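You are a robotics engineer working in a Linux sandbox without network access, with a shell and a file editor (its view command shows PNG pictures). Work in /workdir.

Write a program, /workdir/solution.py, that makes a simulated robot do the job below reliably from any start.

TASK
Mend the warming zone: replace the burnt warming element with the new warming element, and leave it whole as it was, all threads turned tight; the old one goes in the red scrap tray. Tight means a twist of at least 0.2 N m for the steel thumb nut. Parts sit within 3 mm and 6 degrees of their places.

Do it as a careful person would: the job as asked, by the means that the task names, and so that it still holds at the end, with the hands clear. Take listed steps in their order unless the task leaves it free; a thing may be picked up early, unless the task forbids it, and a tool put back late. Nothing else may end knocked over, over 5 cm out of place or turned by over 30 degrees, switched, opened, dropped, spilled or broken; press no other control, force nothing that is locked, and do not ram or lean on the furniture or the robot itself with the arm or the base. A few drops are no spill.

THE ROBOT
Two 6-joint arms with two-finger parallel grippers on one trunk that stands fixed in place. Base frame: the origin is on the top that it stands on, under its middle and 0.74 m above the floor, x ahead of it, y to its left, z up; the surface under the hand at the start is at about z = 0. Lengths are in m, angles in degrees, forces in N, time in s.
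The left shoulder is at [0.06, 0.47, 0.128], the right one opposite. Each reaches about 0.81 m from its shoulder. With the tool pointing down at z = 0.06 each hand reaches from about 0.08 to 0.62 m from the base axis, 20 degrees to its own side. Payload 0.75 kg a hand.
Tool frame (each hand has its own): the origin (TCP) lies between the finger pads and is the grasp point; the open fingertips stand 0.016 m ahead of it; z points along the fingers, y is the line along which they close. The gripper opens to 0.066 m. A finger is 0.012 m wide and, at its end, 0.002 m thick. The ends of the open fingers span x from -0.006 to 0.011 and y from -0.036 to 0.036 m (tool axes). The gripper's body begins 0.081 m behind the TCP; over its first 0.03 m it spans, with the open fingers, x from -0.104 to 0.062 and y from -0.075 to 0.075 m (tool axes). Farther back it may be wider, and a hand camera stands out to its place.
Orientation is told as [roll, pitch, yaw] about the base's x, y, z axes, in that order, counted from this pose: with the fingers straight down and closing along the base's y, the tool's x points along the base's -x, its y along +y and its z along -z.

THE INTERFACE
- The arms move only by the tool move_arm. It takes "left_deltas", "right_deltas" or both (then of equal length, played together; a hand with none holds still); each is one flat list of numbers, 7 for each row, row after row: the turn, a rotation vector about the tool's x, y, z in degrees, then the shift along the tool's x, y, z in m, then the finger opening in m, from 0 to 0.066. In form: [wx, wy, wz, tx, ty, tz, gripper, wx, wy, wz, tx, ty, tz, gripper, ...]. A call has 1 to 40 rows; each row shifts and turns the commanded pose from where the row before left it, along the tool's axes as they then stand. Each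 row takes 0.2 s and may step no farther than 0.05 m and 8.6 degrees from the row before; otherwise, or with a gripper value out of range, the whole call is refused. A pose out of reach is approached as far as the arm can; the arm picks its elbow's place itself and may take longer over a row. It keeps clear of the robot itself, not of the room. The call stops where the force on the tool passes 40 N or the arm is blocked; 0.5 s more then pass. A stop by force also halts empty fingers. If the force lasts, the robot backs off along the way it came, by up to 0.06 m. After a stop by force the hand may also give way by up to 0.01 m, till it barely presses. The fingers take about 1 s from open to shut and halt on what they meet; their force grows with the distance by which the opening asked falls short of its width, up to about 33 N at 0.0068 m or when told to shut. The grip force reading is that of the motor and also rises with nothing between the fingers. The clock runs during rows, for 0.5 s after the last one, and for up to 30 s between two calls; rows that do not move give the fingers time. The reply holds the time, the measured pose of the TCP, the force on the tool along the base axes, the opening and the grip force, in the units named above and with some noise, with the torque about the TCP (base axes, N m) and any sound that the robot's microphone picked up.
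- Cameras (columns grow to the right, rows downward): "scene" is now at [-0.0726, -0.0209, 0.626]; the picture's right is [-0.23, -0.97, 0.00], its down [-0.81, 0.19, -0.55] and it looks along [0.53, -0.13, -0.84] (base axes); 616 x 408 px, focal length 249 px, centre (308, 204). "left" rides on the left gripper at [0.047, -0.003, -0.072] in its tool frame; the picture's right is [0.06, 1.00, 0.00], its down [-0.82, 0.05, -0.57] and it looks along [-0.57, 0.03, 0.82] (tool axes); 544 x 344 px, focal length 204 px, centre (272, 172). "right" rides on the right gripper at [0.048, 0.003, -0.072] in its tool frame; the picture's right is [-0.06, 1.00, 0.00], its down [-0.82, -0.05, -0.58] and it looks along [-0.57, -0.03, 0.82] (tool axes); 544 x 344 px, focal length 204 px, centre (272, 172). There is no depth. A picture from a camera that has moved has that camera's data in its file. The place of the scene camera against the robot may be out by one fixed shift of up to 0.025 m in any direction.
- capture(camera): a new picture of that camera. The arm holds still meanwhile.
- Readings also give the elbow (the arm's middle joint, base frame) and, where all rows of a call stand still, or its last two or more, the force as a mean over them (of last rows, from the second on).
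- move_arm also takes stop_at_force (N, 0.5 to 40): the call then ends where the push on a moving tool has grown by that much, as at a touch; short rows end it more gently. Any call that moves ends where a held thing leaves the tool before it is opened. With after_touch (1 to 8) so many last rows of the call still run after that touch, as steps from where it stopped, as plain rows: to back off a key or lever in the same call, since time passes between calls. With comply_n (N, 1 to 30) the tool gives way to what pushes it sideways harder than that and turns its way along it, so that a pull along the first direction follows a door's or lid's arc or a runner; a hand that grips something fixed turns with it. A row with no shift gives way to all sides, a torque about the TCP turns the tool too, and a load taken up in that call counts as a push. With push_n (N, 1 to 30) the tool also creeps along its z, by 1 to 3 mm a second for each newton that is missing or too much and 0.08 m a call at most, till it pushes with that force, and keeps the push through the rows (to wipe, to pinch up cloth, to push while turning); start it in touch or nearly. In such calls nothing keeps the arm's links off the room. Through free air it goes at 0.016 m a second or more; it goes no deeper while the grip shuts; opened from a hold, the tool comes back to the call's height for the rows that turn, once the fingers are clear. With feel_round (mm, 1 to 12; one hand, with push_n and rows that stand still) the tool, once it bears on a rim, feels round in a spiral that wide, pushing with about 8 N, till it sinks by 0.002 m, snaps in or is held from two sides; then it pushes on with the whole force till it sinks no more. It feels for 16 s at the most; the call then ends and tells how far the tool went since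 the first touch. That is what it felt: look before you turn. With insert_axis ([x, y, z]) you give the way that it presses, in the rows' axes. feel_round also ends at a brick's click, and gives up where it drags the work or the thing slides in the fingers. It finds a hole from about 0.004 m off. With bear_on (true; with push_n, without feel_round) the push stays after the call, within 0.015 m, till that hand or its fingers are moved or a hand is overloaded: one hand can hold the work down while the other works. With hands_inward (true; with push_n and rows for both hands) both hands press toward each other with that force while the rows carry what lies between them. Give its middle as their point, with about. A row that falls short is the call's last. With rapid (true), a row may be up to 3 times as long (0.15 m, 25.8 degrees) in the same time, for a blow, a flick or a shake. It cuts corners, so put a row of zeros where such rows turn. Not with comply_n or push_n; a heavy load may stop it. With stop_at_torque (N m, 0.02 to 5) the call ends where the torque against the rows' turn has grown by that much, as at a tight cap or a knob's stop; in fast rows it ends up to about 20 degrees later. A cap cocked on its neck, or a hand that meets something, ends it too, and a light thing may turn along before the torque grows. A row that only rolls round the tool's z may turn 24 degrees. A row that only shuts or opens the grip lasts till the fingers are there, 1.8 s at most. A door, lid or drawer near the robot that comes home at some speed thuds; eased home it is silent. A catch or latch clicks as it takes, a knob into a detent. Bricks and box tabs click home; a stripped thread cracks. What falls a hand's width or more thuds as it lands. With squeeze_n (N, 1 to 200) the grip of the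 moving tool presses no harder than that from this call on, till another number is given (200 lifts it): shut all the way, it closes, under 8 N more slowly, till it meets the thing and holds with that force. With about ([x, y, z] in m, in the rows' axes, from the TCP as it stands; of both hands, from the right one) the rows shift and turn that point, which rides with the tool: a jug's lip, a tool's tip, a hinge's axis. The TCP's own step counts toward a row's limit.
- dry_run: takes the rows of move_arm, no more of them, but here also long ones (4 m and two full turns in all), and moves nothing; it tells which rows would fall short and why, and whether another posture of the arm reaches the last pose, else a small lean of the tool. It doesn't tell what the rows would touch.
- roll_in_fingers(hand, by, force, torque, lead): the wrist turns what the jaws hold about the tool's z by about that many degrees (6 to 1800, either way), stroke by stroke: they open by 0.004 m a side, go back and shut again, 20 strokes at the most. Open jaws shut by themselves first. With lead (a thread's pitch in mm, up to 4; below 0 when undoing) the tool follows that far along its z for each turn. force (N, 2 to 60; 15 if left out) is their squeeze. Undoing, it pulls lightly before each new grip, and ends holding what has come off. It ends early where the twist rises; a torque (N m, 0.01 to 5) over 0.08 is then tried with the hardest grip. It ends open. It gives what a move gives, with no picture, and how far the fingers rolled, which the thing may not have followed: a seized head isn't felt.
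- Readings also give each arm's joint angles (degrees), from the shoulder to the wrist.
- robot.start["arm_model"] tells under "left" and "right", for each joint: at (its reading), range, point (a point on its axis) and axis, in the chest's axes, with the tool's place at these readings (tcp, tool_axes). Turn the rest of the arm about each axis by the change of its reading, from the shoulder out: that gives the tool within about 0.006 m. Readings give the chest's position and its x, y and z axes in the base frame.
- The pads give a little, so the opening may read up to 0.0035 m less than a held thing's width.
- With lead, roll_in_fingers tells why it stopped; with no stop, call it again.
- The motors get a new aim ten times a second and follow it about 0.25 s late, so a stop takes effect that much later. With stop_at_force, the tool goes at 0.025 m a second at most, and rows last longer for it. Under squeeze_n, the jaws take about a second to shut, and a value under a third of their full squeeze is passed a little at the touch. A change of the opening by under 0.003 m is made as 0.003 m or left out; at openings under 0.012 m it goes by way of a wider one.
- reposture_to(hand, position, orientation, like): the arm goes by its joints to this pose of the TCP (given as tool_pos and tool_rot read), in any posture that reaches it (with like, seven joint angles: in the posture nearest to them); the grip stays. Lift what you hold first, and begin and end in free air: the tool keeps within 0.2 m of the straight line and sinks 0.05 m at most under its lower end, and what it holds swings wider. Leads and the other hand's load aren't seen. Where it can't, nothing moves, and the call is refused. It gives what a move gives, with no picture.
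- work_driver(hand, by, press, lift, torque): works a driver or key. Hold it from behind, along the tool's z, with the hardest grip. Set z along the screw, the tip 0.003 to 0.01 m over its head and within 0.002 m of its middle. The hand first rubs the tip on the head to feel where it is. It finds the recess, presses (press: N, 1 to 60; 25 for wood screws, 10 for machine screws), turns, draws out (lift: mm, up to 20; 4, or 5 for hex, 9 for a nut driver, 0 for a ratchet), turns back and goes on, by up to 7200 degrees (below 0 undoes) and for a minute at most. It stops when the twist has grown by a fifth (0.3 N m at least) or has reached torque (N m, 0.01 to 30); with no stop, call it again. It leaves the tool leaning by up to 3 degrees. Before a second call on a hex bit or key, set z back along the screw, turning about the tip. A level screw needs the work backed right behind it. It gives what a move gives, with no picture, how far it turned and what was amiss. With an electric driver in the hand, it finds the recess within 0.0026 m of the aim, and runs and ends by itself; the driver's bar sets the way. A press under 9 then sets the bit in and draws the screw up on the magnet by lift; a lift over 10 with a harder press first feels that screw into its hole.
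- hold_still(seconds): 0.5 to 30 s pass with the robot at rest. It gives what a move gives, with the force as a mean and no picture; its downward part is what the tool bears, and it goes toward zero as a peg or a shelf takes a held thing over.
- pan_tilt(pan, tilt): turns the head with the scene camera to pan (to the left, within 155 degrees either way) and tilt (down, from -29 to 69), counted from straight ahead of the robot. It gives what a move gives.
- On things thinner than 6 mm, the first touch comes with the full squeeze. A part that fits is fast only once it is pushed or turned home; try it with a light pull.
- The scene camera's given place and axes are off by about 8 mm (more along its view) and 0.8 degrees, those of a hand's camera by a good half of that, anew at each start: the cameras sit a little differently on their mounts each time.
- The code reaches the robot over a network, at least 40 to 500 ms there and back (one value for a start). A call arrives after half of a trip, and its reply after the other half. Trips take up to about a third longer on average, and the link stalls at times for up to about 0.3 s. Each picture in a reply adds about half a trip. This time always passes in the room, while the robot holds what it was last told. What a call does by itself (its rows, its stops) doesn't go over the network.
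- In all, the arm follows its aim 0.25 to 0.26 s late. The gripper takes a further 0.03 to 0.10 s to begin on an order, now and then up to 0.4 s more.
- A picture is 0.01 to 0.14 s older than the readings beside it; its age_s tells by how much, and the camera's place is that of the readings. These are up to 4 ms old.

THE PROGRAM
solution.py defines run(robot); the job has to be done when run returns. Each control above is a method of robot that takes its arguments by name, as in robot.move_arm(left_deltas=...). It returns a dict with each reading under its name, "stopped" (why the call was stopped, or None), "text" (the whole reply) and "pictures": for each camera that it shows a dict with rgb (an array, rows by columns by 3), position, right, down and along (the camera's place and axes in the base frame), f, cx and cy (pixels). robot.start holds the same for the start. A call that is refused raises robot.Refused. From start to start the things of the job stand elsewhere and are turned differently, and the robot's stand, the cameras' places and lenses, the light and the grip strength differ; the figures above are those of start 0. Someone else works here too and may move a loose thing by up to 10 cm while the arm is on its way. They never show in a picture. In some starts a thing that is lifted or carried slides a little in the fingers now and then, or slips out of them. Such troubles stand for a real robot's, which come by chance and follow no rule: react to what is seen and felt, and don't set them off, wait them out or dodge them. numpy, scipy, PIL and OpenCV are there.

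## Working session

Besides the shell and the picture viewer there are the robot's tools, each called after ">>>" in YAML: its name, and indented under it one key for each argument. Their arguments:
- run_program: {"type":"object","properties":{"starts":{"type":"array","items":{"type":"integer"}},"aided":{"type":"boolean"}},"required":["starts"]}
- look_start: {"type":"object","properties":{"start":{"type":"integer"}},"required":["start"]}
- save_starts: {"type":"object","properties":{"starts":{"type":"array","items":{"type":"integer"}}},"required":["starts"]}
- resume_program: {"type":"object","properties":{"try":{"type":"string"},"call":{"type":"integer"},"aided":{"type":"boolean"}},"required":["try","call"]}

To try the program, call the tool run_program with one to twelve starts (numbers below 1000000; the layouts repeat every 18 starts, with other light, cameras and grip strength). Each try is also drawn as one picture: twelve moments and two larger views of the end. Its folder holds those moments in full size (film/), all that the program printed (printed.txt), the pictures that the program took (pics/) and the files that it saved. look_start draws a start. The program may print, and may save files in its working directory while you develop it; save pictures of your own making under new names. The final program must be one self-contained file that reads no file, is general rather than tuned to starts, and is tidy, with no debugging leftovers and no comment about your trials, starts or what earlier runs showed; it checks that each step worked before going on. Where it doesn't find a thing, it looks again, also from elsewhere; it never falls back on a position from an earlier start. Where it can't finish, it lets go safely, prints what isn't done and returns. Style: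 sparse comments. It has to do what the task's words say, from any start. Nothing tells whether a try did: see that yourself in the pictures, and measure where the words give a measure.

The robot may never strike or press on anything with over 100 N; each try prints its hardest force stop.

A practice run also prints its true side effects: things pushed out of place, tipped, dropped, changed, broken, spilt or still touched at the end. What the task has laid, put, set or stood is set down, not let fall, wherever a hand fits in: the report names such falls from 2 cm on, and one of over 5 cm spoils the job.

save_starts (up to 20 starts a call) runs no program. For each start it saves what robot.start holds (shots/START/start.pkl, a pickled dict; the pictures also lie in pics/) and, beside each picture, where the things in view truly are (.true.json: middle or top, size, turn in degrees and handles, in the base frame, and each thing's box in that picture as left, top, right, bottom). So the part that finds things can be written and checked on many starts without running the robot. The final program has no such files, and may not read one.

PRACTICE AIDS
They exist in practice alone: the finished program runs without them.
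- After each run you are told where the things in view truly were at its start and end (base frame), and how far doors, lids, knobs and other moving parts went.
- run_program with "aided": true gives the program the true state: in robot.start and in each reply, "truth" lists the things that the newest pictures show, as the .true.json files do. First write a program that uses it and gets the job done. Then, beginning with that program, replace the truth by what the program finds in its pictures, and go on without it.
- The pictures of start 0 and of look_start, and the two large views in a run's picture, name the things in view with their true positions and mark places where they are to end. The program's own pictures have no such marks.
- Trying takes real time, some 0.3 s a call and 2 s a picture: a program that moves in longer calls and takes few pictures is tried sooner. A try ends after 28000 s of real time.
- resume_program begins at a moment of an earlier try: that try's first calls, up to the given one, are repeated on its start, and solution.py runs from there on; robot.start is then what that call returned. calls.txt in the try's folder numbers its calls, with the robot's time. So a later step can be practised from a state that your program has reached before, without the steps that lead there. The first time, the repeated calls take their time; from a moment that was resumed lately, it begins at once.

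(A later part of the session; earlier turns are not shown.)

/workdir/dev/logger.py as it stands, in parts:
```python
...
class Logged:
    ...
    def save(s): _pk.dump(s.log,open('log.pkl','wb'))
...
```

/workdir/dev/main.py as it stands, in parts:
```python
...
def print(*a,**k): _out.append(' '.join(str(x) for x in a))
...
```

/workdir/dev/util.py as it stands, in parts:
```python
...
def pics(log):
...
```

View /workdir/runs/032_start46/film.png

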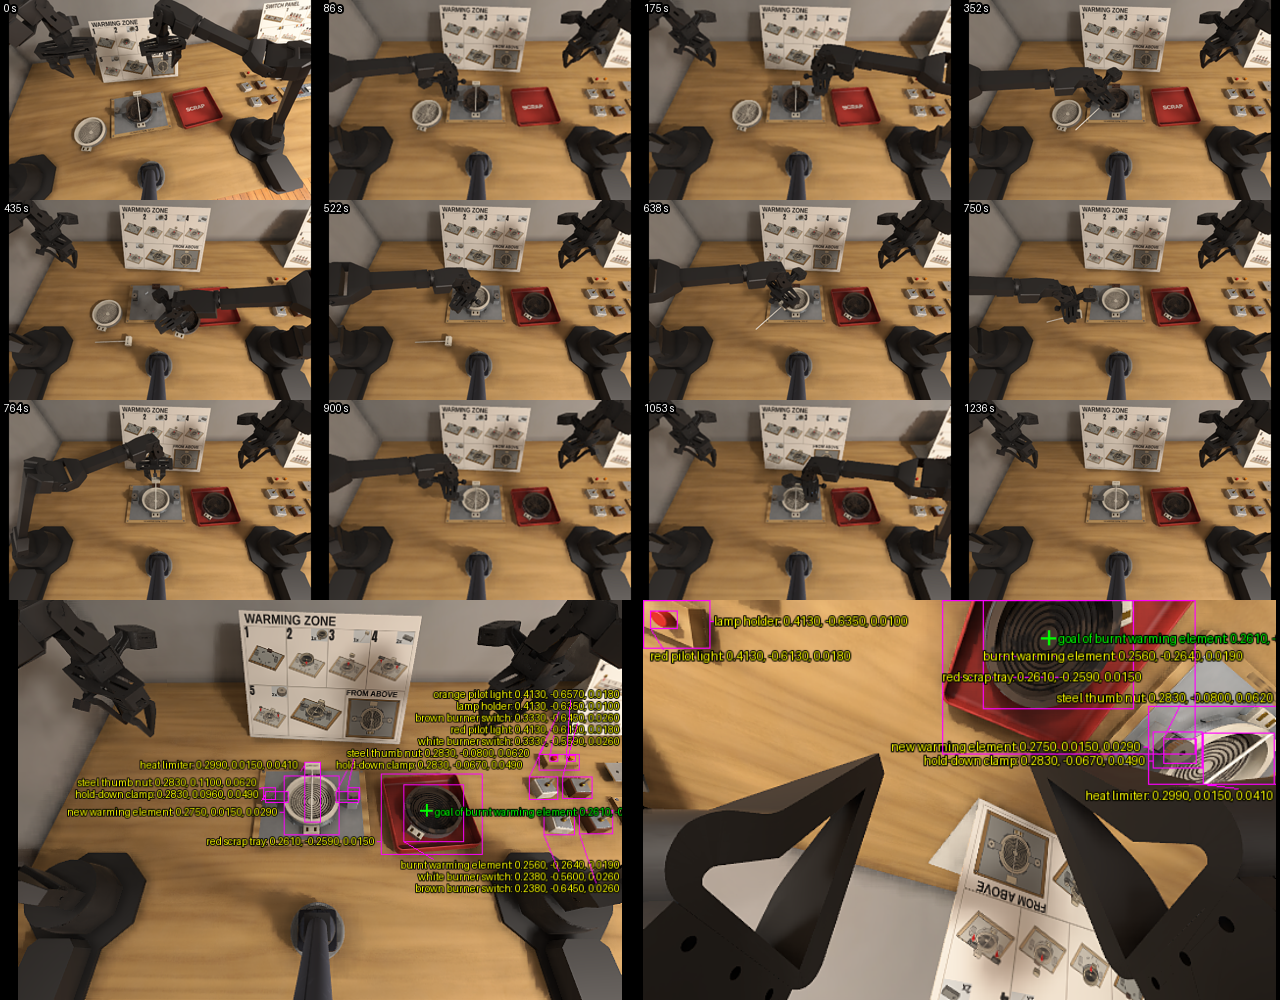

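```bash
cd /workdir && for s in 39 42 46; do echo == $s; ls runs/032_start$s | head; grep -n -i "left the tool\|thud" runs/032_start$s/calls.txt | cut -c1-300; done; head -5 runs/032_start46/calls.txt | cut -c1-300
```

```text
== 39
calls.txt
film
film.png
pics
printed.txt
solution.py
== 42
calls.txt
film
film.png
pics
printed.txt
solution.py
== 46
calls.txt
film
film.png
pics
printed.txt
solution.py
1 2.0 s move_arm
2 2.5 s capture
3 5.2 s move_arm
4 5.7 s capture
5 7.5 s pan_tilt
```

```bash
cd /workdir && awk '$2>560 && $2<790' runs/032_start46/calls.txt | tr '\n' ';' | cut -c1-3000; echo; ls runs/032_start46/pics | wc -l; ls runs/032_start46/pics | head -8; cat dev/calls.py
```

```text
329 560.3 s move_arm;330 561.6 s move_arm;331 562.9 s move_arm;332 563.3 s capture;333 565.2 s move_arm;334 566.5 s move_arm;335 567.9 s move_arm;336 569.2 s move_arm;337 570.5 s move_arm;338 571.9 s move_arm;339 573.2 s move_arm;340 573.6 s capture;341 575.4 s move_arm;342 577.9 s move_arm;343 579.7 s move_arm;344 581.5 s move_arm;345 587.2 s move_arm;346 587.7 s capture;347 591.8 s move_arm;348 592.2 s capture;349 598.2 s move_arm;350 598.6 s capture;351 602.7 s move_arm;352 603.2 s capture;353 607.4 s move_arm;354 609.2 s move_arm;355 610.5 s move_arm;356 610.9 s capture;357 612.6 s move_arm;358 613.0 s capture;359 615.1 s move_arm;360 616.5 s move_arm;361 617.8 s move_arm;362 618.3 s capture;363 619.8 s move_arm;364 621.5 s move_arm;365 621.9 s capture;366 625.5 s move_arm;367 625.9 s capture;368 626.7 s capture;369 630.8 s move_arm;370 631.2 s capture;371 632.1 s capture;372 636.4 s move_arm;373 636.9 s capture;374 637.7 s capture;375 642.0 s move_arm;376 642.4 s capture;377 643.3 s capture;378 647.4 s move_arm;379 647.9 s capture;380 648.7 s capture;381 651.1 s move_arm;382 651.5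 s capture;383 652.3 s capture;384 654.1 s move_arm;385 654.7 s capture;386 656.6 s move_arm;387 657.9 s move_arm;388 659.2 s move_arm;389 660.5 s move_arm;390 661.8 s move_arm;391 663.1 s move_arm;392 664.6 s move_arm;393 666.4 s move_arm;394 668.3 s move_arm;395 670.0 s move_arm;396 670.4 s capture;397 674.5 s move_arm;398 675.0 s capture;399 679.7 s move_arm;400 681.5 s move_arm;401 682.8 s move_arm;402 683.2 s capture;403 685.2 s move_arm;404 686.5 s move_arm;405 686.9 s capture;406 688.5 s move_arm;407 689.8 s move_arm;408 691.7 s move_arm;409 693.0 s move_arm;410 694.3 s move_arm;411 694.7 s capture;412 696.2 s move_arm;413 697.5 s move_arm;414 698.9 s move_arm;415 700.3 s move_arm;416 701.6 s move_arm;417 703.3 s move_arm;418 703.7 s capture;419 707.4 s move_arm;420 707.8 s capture;421 708.7 s capture;422 711.5 s move_arm;423 712.8 s move_arm;424 714.3 s move_arm;425 716.0 s move_arm;426 717.8 s move_arm;427 719.9 s move_arm;428 720.2 s capture;429 724.4 s move_arm;430 724.8 s capture;431 730.6 s move_arm;432 732.4 s move_arm;433 732.8 s capture;434 734.5 s move_arm;435 734.9 s capture;436 736.5 s move_arm;437 738.4 s move_arm;438 738.8 s capture;439 740.3 s move_arm;440 741.6 s move_arm;441 743.3 s move_arm;442 743.7 s capture;443 747.2 s move_arm;444 748.5 s move_arm;445 749.0 s capture;446 749.8 s capture;447 753.0 s move_arm;448 753.4 s capture;449 754.3 s capture;450 758.5 s move_arm;451 758.9 s capture;452 759.7 s capture;453 762.3 s move_arm;454 762.7 s capture;455 763.6 s capture;456 765.6 s move_arm;457 766.0 s capture;458 766.8 s capture;459 768.5 s move_arm;460 769.8 s move_arm;461 771.1 s move_arm;462 772.5 s move_arm;463 772.9 s capture;464 774.6 s move_arm;465 775.9 s move_arm;466 776.3 s capture;467 778.0 s move_arm;468 779.3 s move_arm;469 780.6 s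 move_arm;470 782.0 s move_arm;471 783.3 s move_arm;472 784.7 s move_arm;473 786.0 s move_arm;474 

290
000_left.json
000_left.png
000_right.json
000_right.png
000_scene.json
000_scene.png
002_left.json
002_left.png
import sys,pickle,cv2,numpy as np
from PIL import Image,ImageDraw
# calls.py run cols scale call... -> /tmp/a.png
log=[e for e in pickle.load(open(f'/workdir/runs/{sys.argv[1]}/log.pkl','rb')) if e[0]=='capture'];cols=int(sys.argv[2]);sc=float(sys.argv[3]);ims=[]
for c in sys.argv[4:]:
    e=min(log,key=lambda e:abs(e[2]['call']-int(c)));k,v=list(e[2]['pictures'].items())[0]
    i=Image.fromarray(cv2.imdecode(v['rgb'],1));i=i.resize((int(544*sc),int(544*sc*i.height/i.width)),Image.LANCZOS);ImageDraw.Draw(i).text((3,3),f"{e[2]['call']} {k}",fill=(0,255,0));ims.append(i)
w=max(i.width for i in ims);h=max(i.height for i in ims);W=Image.new('RGB',(w*cols,h*((len(ims)+cols-1)//cols)))
for j,i in enumerate(ims): W.paste(i,(w*(j%cols),h*(j//cols)))
W.save('/tmp/a.png')
```

```bash
cd /workdir && cat > dev/pics.py <<'E'
import sys,glob,os
from PIL import Image,ImageDraw
# pics.py run cols scale a b [camera] -> /tmp/a.png
run,cols,sc,a,b=sys.argv[1],int(sys.argv[2]),float(sys.argv[3]),int(sys.argv[4]),int(sys.argv[5]);cam=sys.argv[6] if len(sys.argv)>6 else ''
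fs=[f for f in sorted(glob.glob(f'/workdir/runs/{run}/pics/*{cam}.png')) if a<=int(os.path.basename(f).split('_')[0])<=b];ims=[]
for f in fs:
    i=Image.open(f).convert('RGB');i=i.resize((int(544*sc),int(344*sc)),Image.LANCZOS);ImageDraw.Draw(i).text((3,3),os.path.basename(f)[:-4],fill=(0,255,0));ims.append(i)
w,h=ims[0].size;W=Image.new('RGB',(w*cols,h*((len(ims)+cols-1)//cols)))
for j,i in enumerate(ims): W.paste(i,(w*(j%cols),h*(j//cols)))
W.save('/tmp/a.png');print(len(ims))
E
python dev/pics.py 032_start46 5 0.58 362 457 left
```

```text
23
```

View /tmp/a.png

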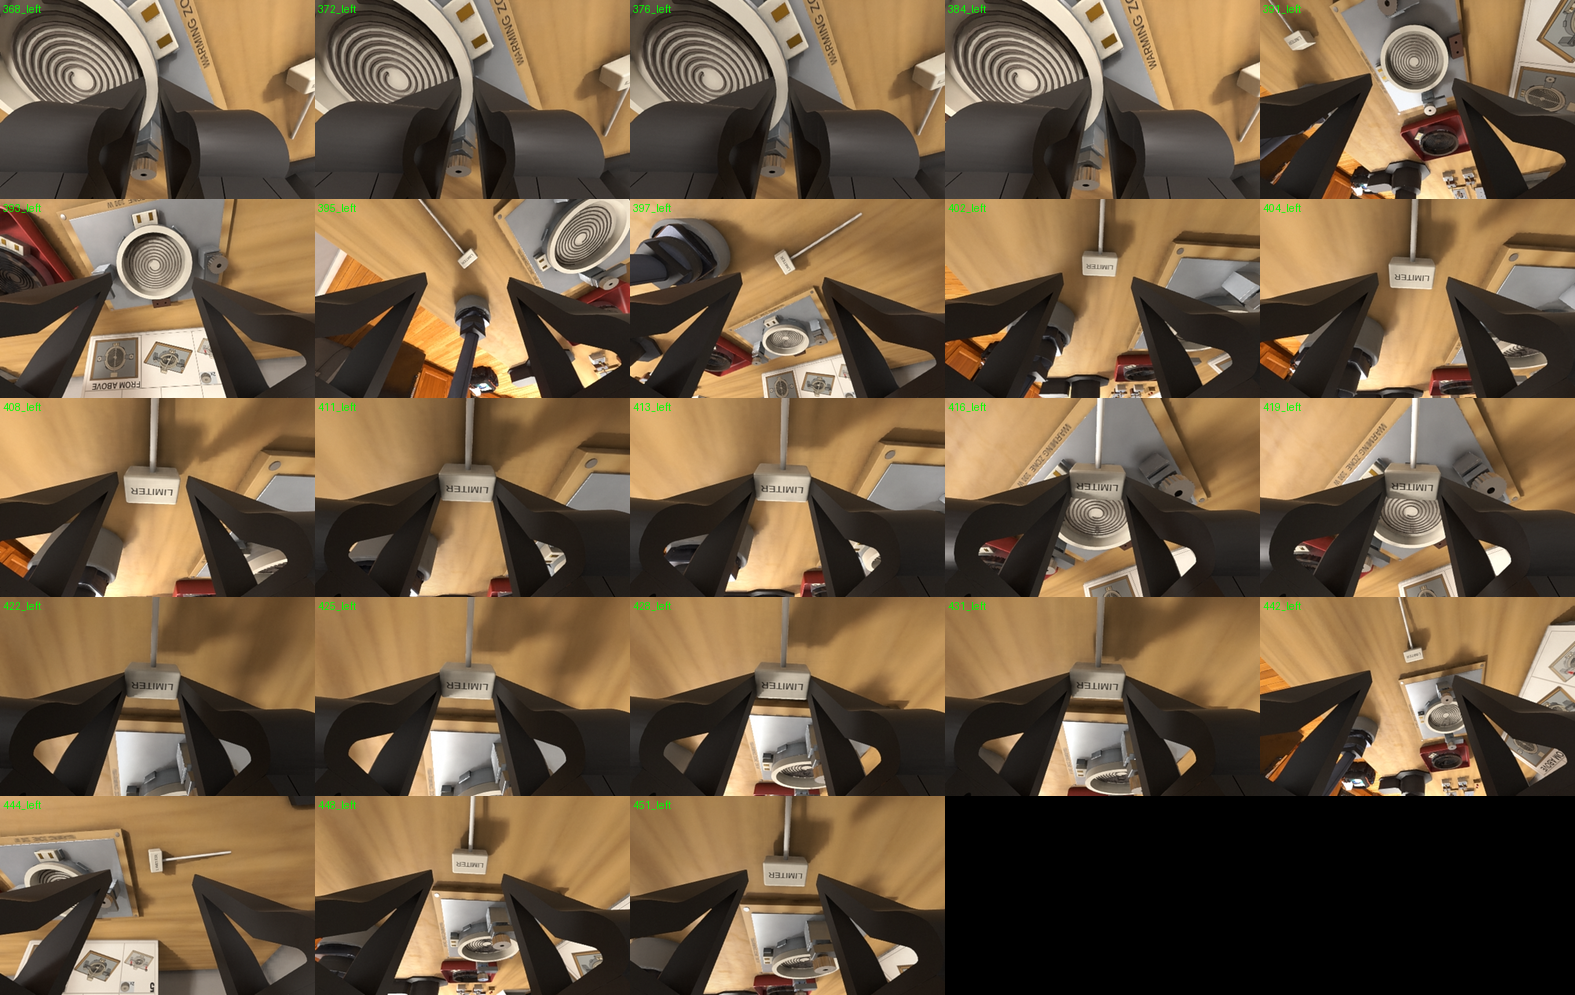

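```bash
cd /workdir && python dev/pics.py 032_start46 5 0.58 452 540 left; cat runs/032_start46/printed.txt | cut -c1-250 | tail -12
```

```text
21
Trouble: the left hand can't bring the limiter there.
Trouble: the left hand was stopped: stopped in row 5 (left hand): the held thing left the tool; the commanded pose is now the measured one.
The left nut is tight at 0.39 N m.
The right nut is tight at 0.42 N m.
The warming zone is mended.
```

View /tmp/a.png

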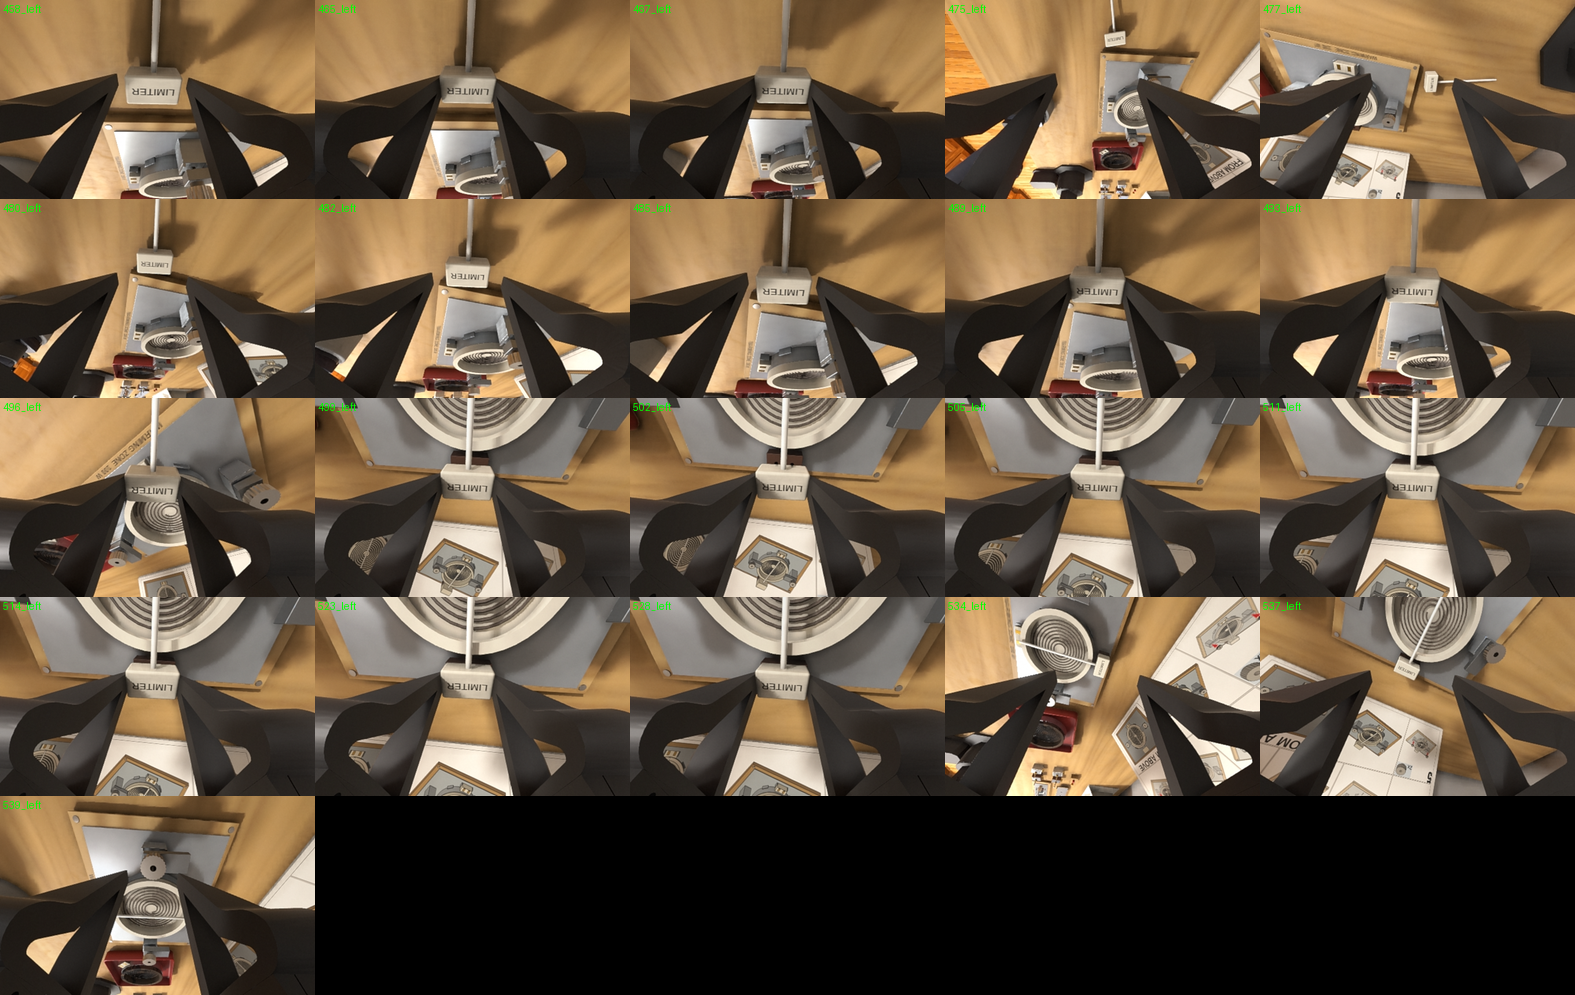

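View /workdir/runs/032_start42/film.png

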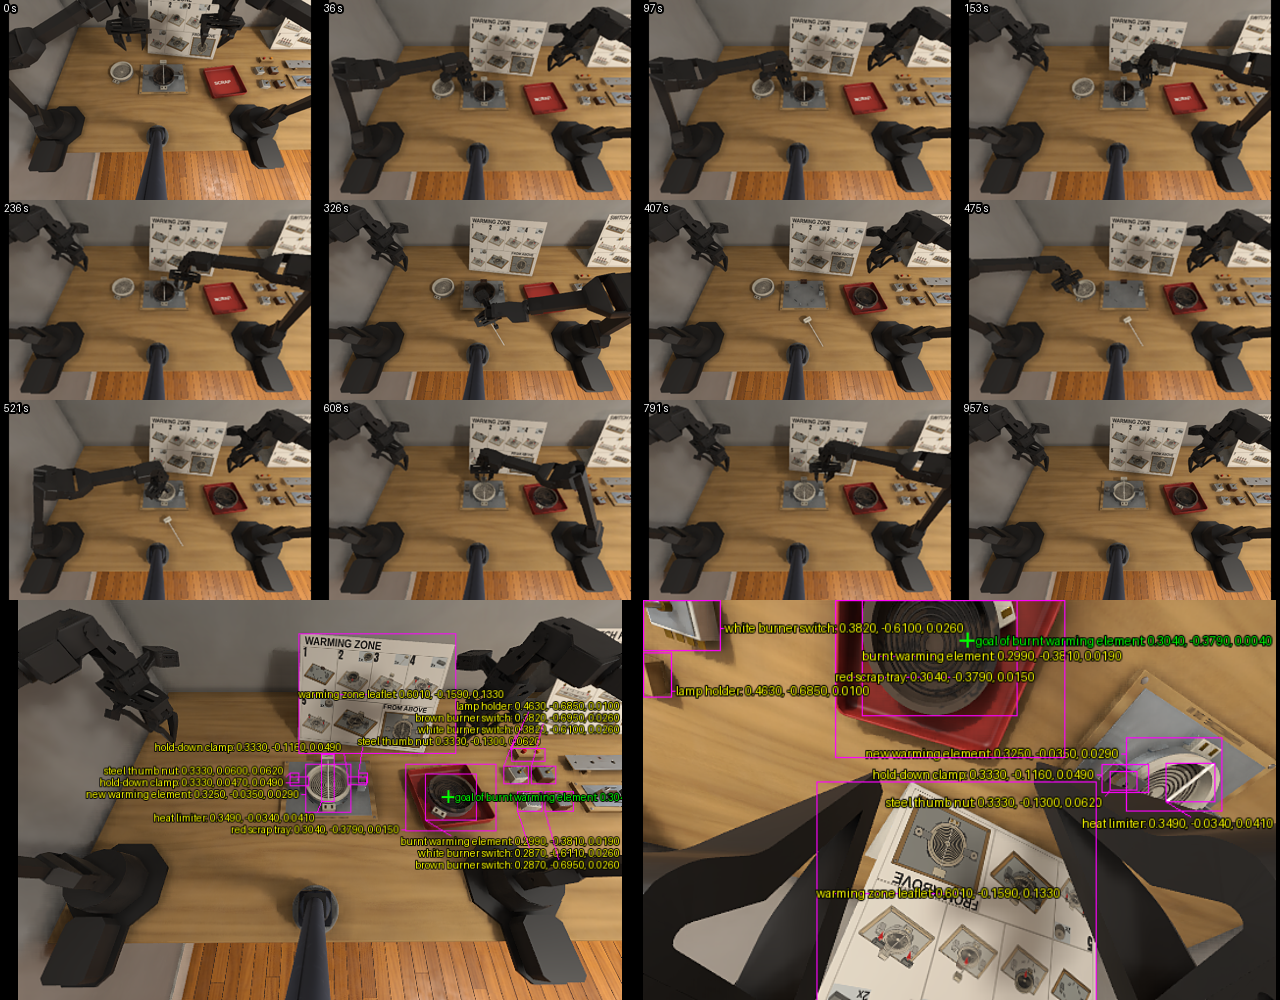

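```bash
cd /workdir && python dev/pics.py 032_start42 7 0.42 290 440 left; cp /tmp/a.png /tmp/b.png; python dev/pics.py 032_start39 8 0.37 185 480 left
```

```text
22
53
```

View /tmp/b.png

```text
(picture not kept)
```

View /tmp/a.png

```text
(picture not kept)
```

```bash
cd /workdir && for s in 39 44 50; do cmp solution.py runs/032_start$s/solution.py && echo same as tested on $s; done; grep -n "^import\|^from" solution.py; echo ---; grep -n "#" solution.py; echo ---; grep -n "print(" solution.py; echo ---; grep -n -i -w "truth\|pickle\|debug\|trial\|trials\|aided\|imwrite\|savez\|todo" solution.py; grep -n "open(\|np.load\|imread" solution.py; awk 'length>120' solution.py | wc -l; echo ---; cat runs/032_start*/printed.txt | sort | uniq -c | cut -c1-170
```

```text
same as tested on 39
same as tested on 44
same as tested on 50
2:from contextlib import suppress
3:from functools import partial, reduce
4:from itertools import product
6:import cv2
7:import numpy as np
8:from scipy.linalg import block_diag
9:from scipy.ndimage import gaussian_filter1d, maximum_filter1d
10:from scipy.spatial.transform import Rotation
---
17:# ---------------------------------------------------------------- geometry
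201:# ---------------------------------------------------------------- shapes, in millimetres
288:# ---------------------------------------------------------------- pictures
651:# ---------------------------------------------------------------- arms
1008:# ---------------------------------------------------------------- the bench
1452:# ---------------------------------------------------------------- the repair
1495:    # ---- nuts and clamps
1616:    # ---- the limiter
1685:    # ---- the elements
1734:    # ---- the whole
---
1613:        print(f"The {arm.side} nut is tight at {max(twists):.2f} N m.")
1765:                print(f"Trouble: {trouble}.")
1799:    print("Not done: " + "; ".join(name for name, _ in steps) + "." if steps else "The warming zone is mended.")
---
0
---
      2 The left nut is tight at 0.38 N m.
      6 The left nut is tight at 0.39 N m.
      2 The left nut is tight at 0.40 N m.
      2 The left nut is tight at 0.41 N m.
      3 The right nut is tight at 0.39 N m.
      3 The right nut is tight at 0.40 N m.
      4 The right nut is tight at 0.41 N m.
      1 The right nut is tight at 0.42 N m.
      1 The right nut is tight at 0.45 N m.
     12 The warming zone is mended.
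      1 Trouble: the left hand can't bring the limiter there.
      1 Trouble: the left hand was stopped: stopped in row 4 (left hand): the held thing left the tool; the commanded pose is now the measured one.
      1 Trouble: the left hand was stopped: stopped in row 5 (left hand): the held thing left the tool; the commanded pose is now the measured one.
      1 Trouble: the left hand was stopped: stopped in row 6 (left hand): the held thing left the tool; the commanded pose is now the measured one.
      1 Trouble: the limiter has left the fingers.
```

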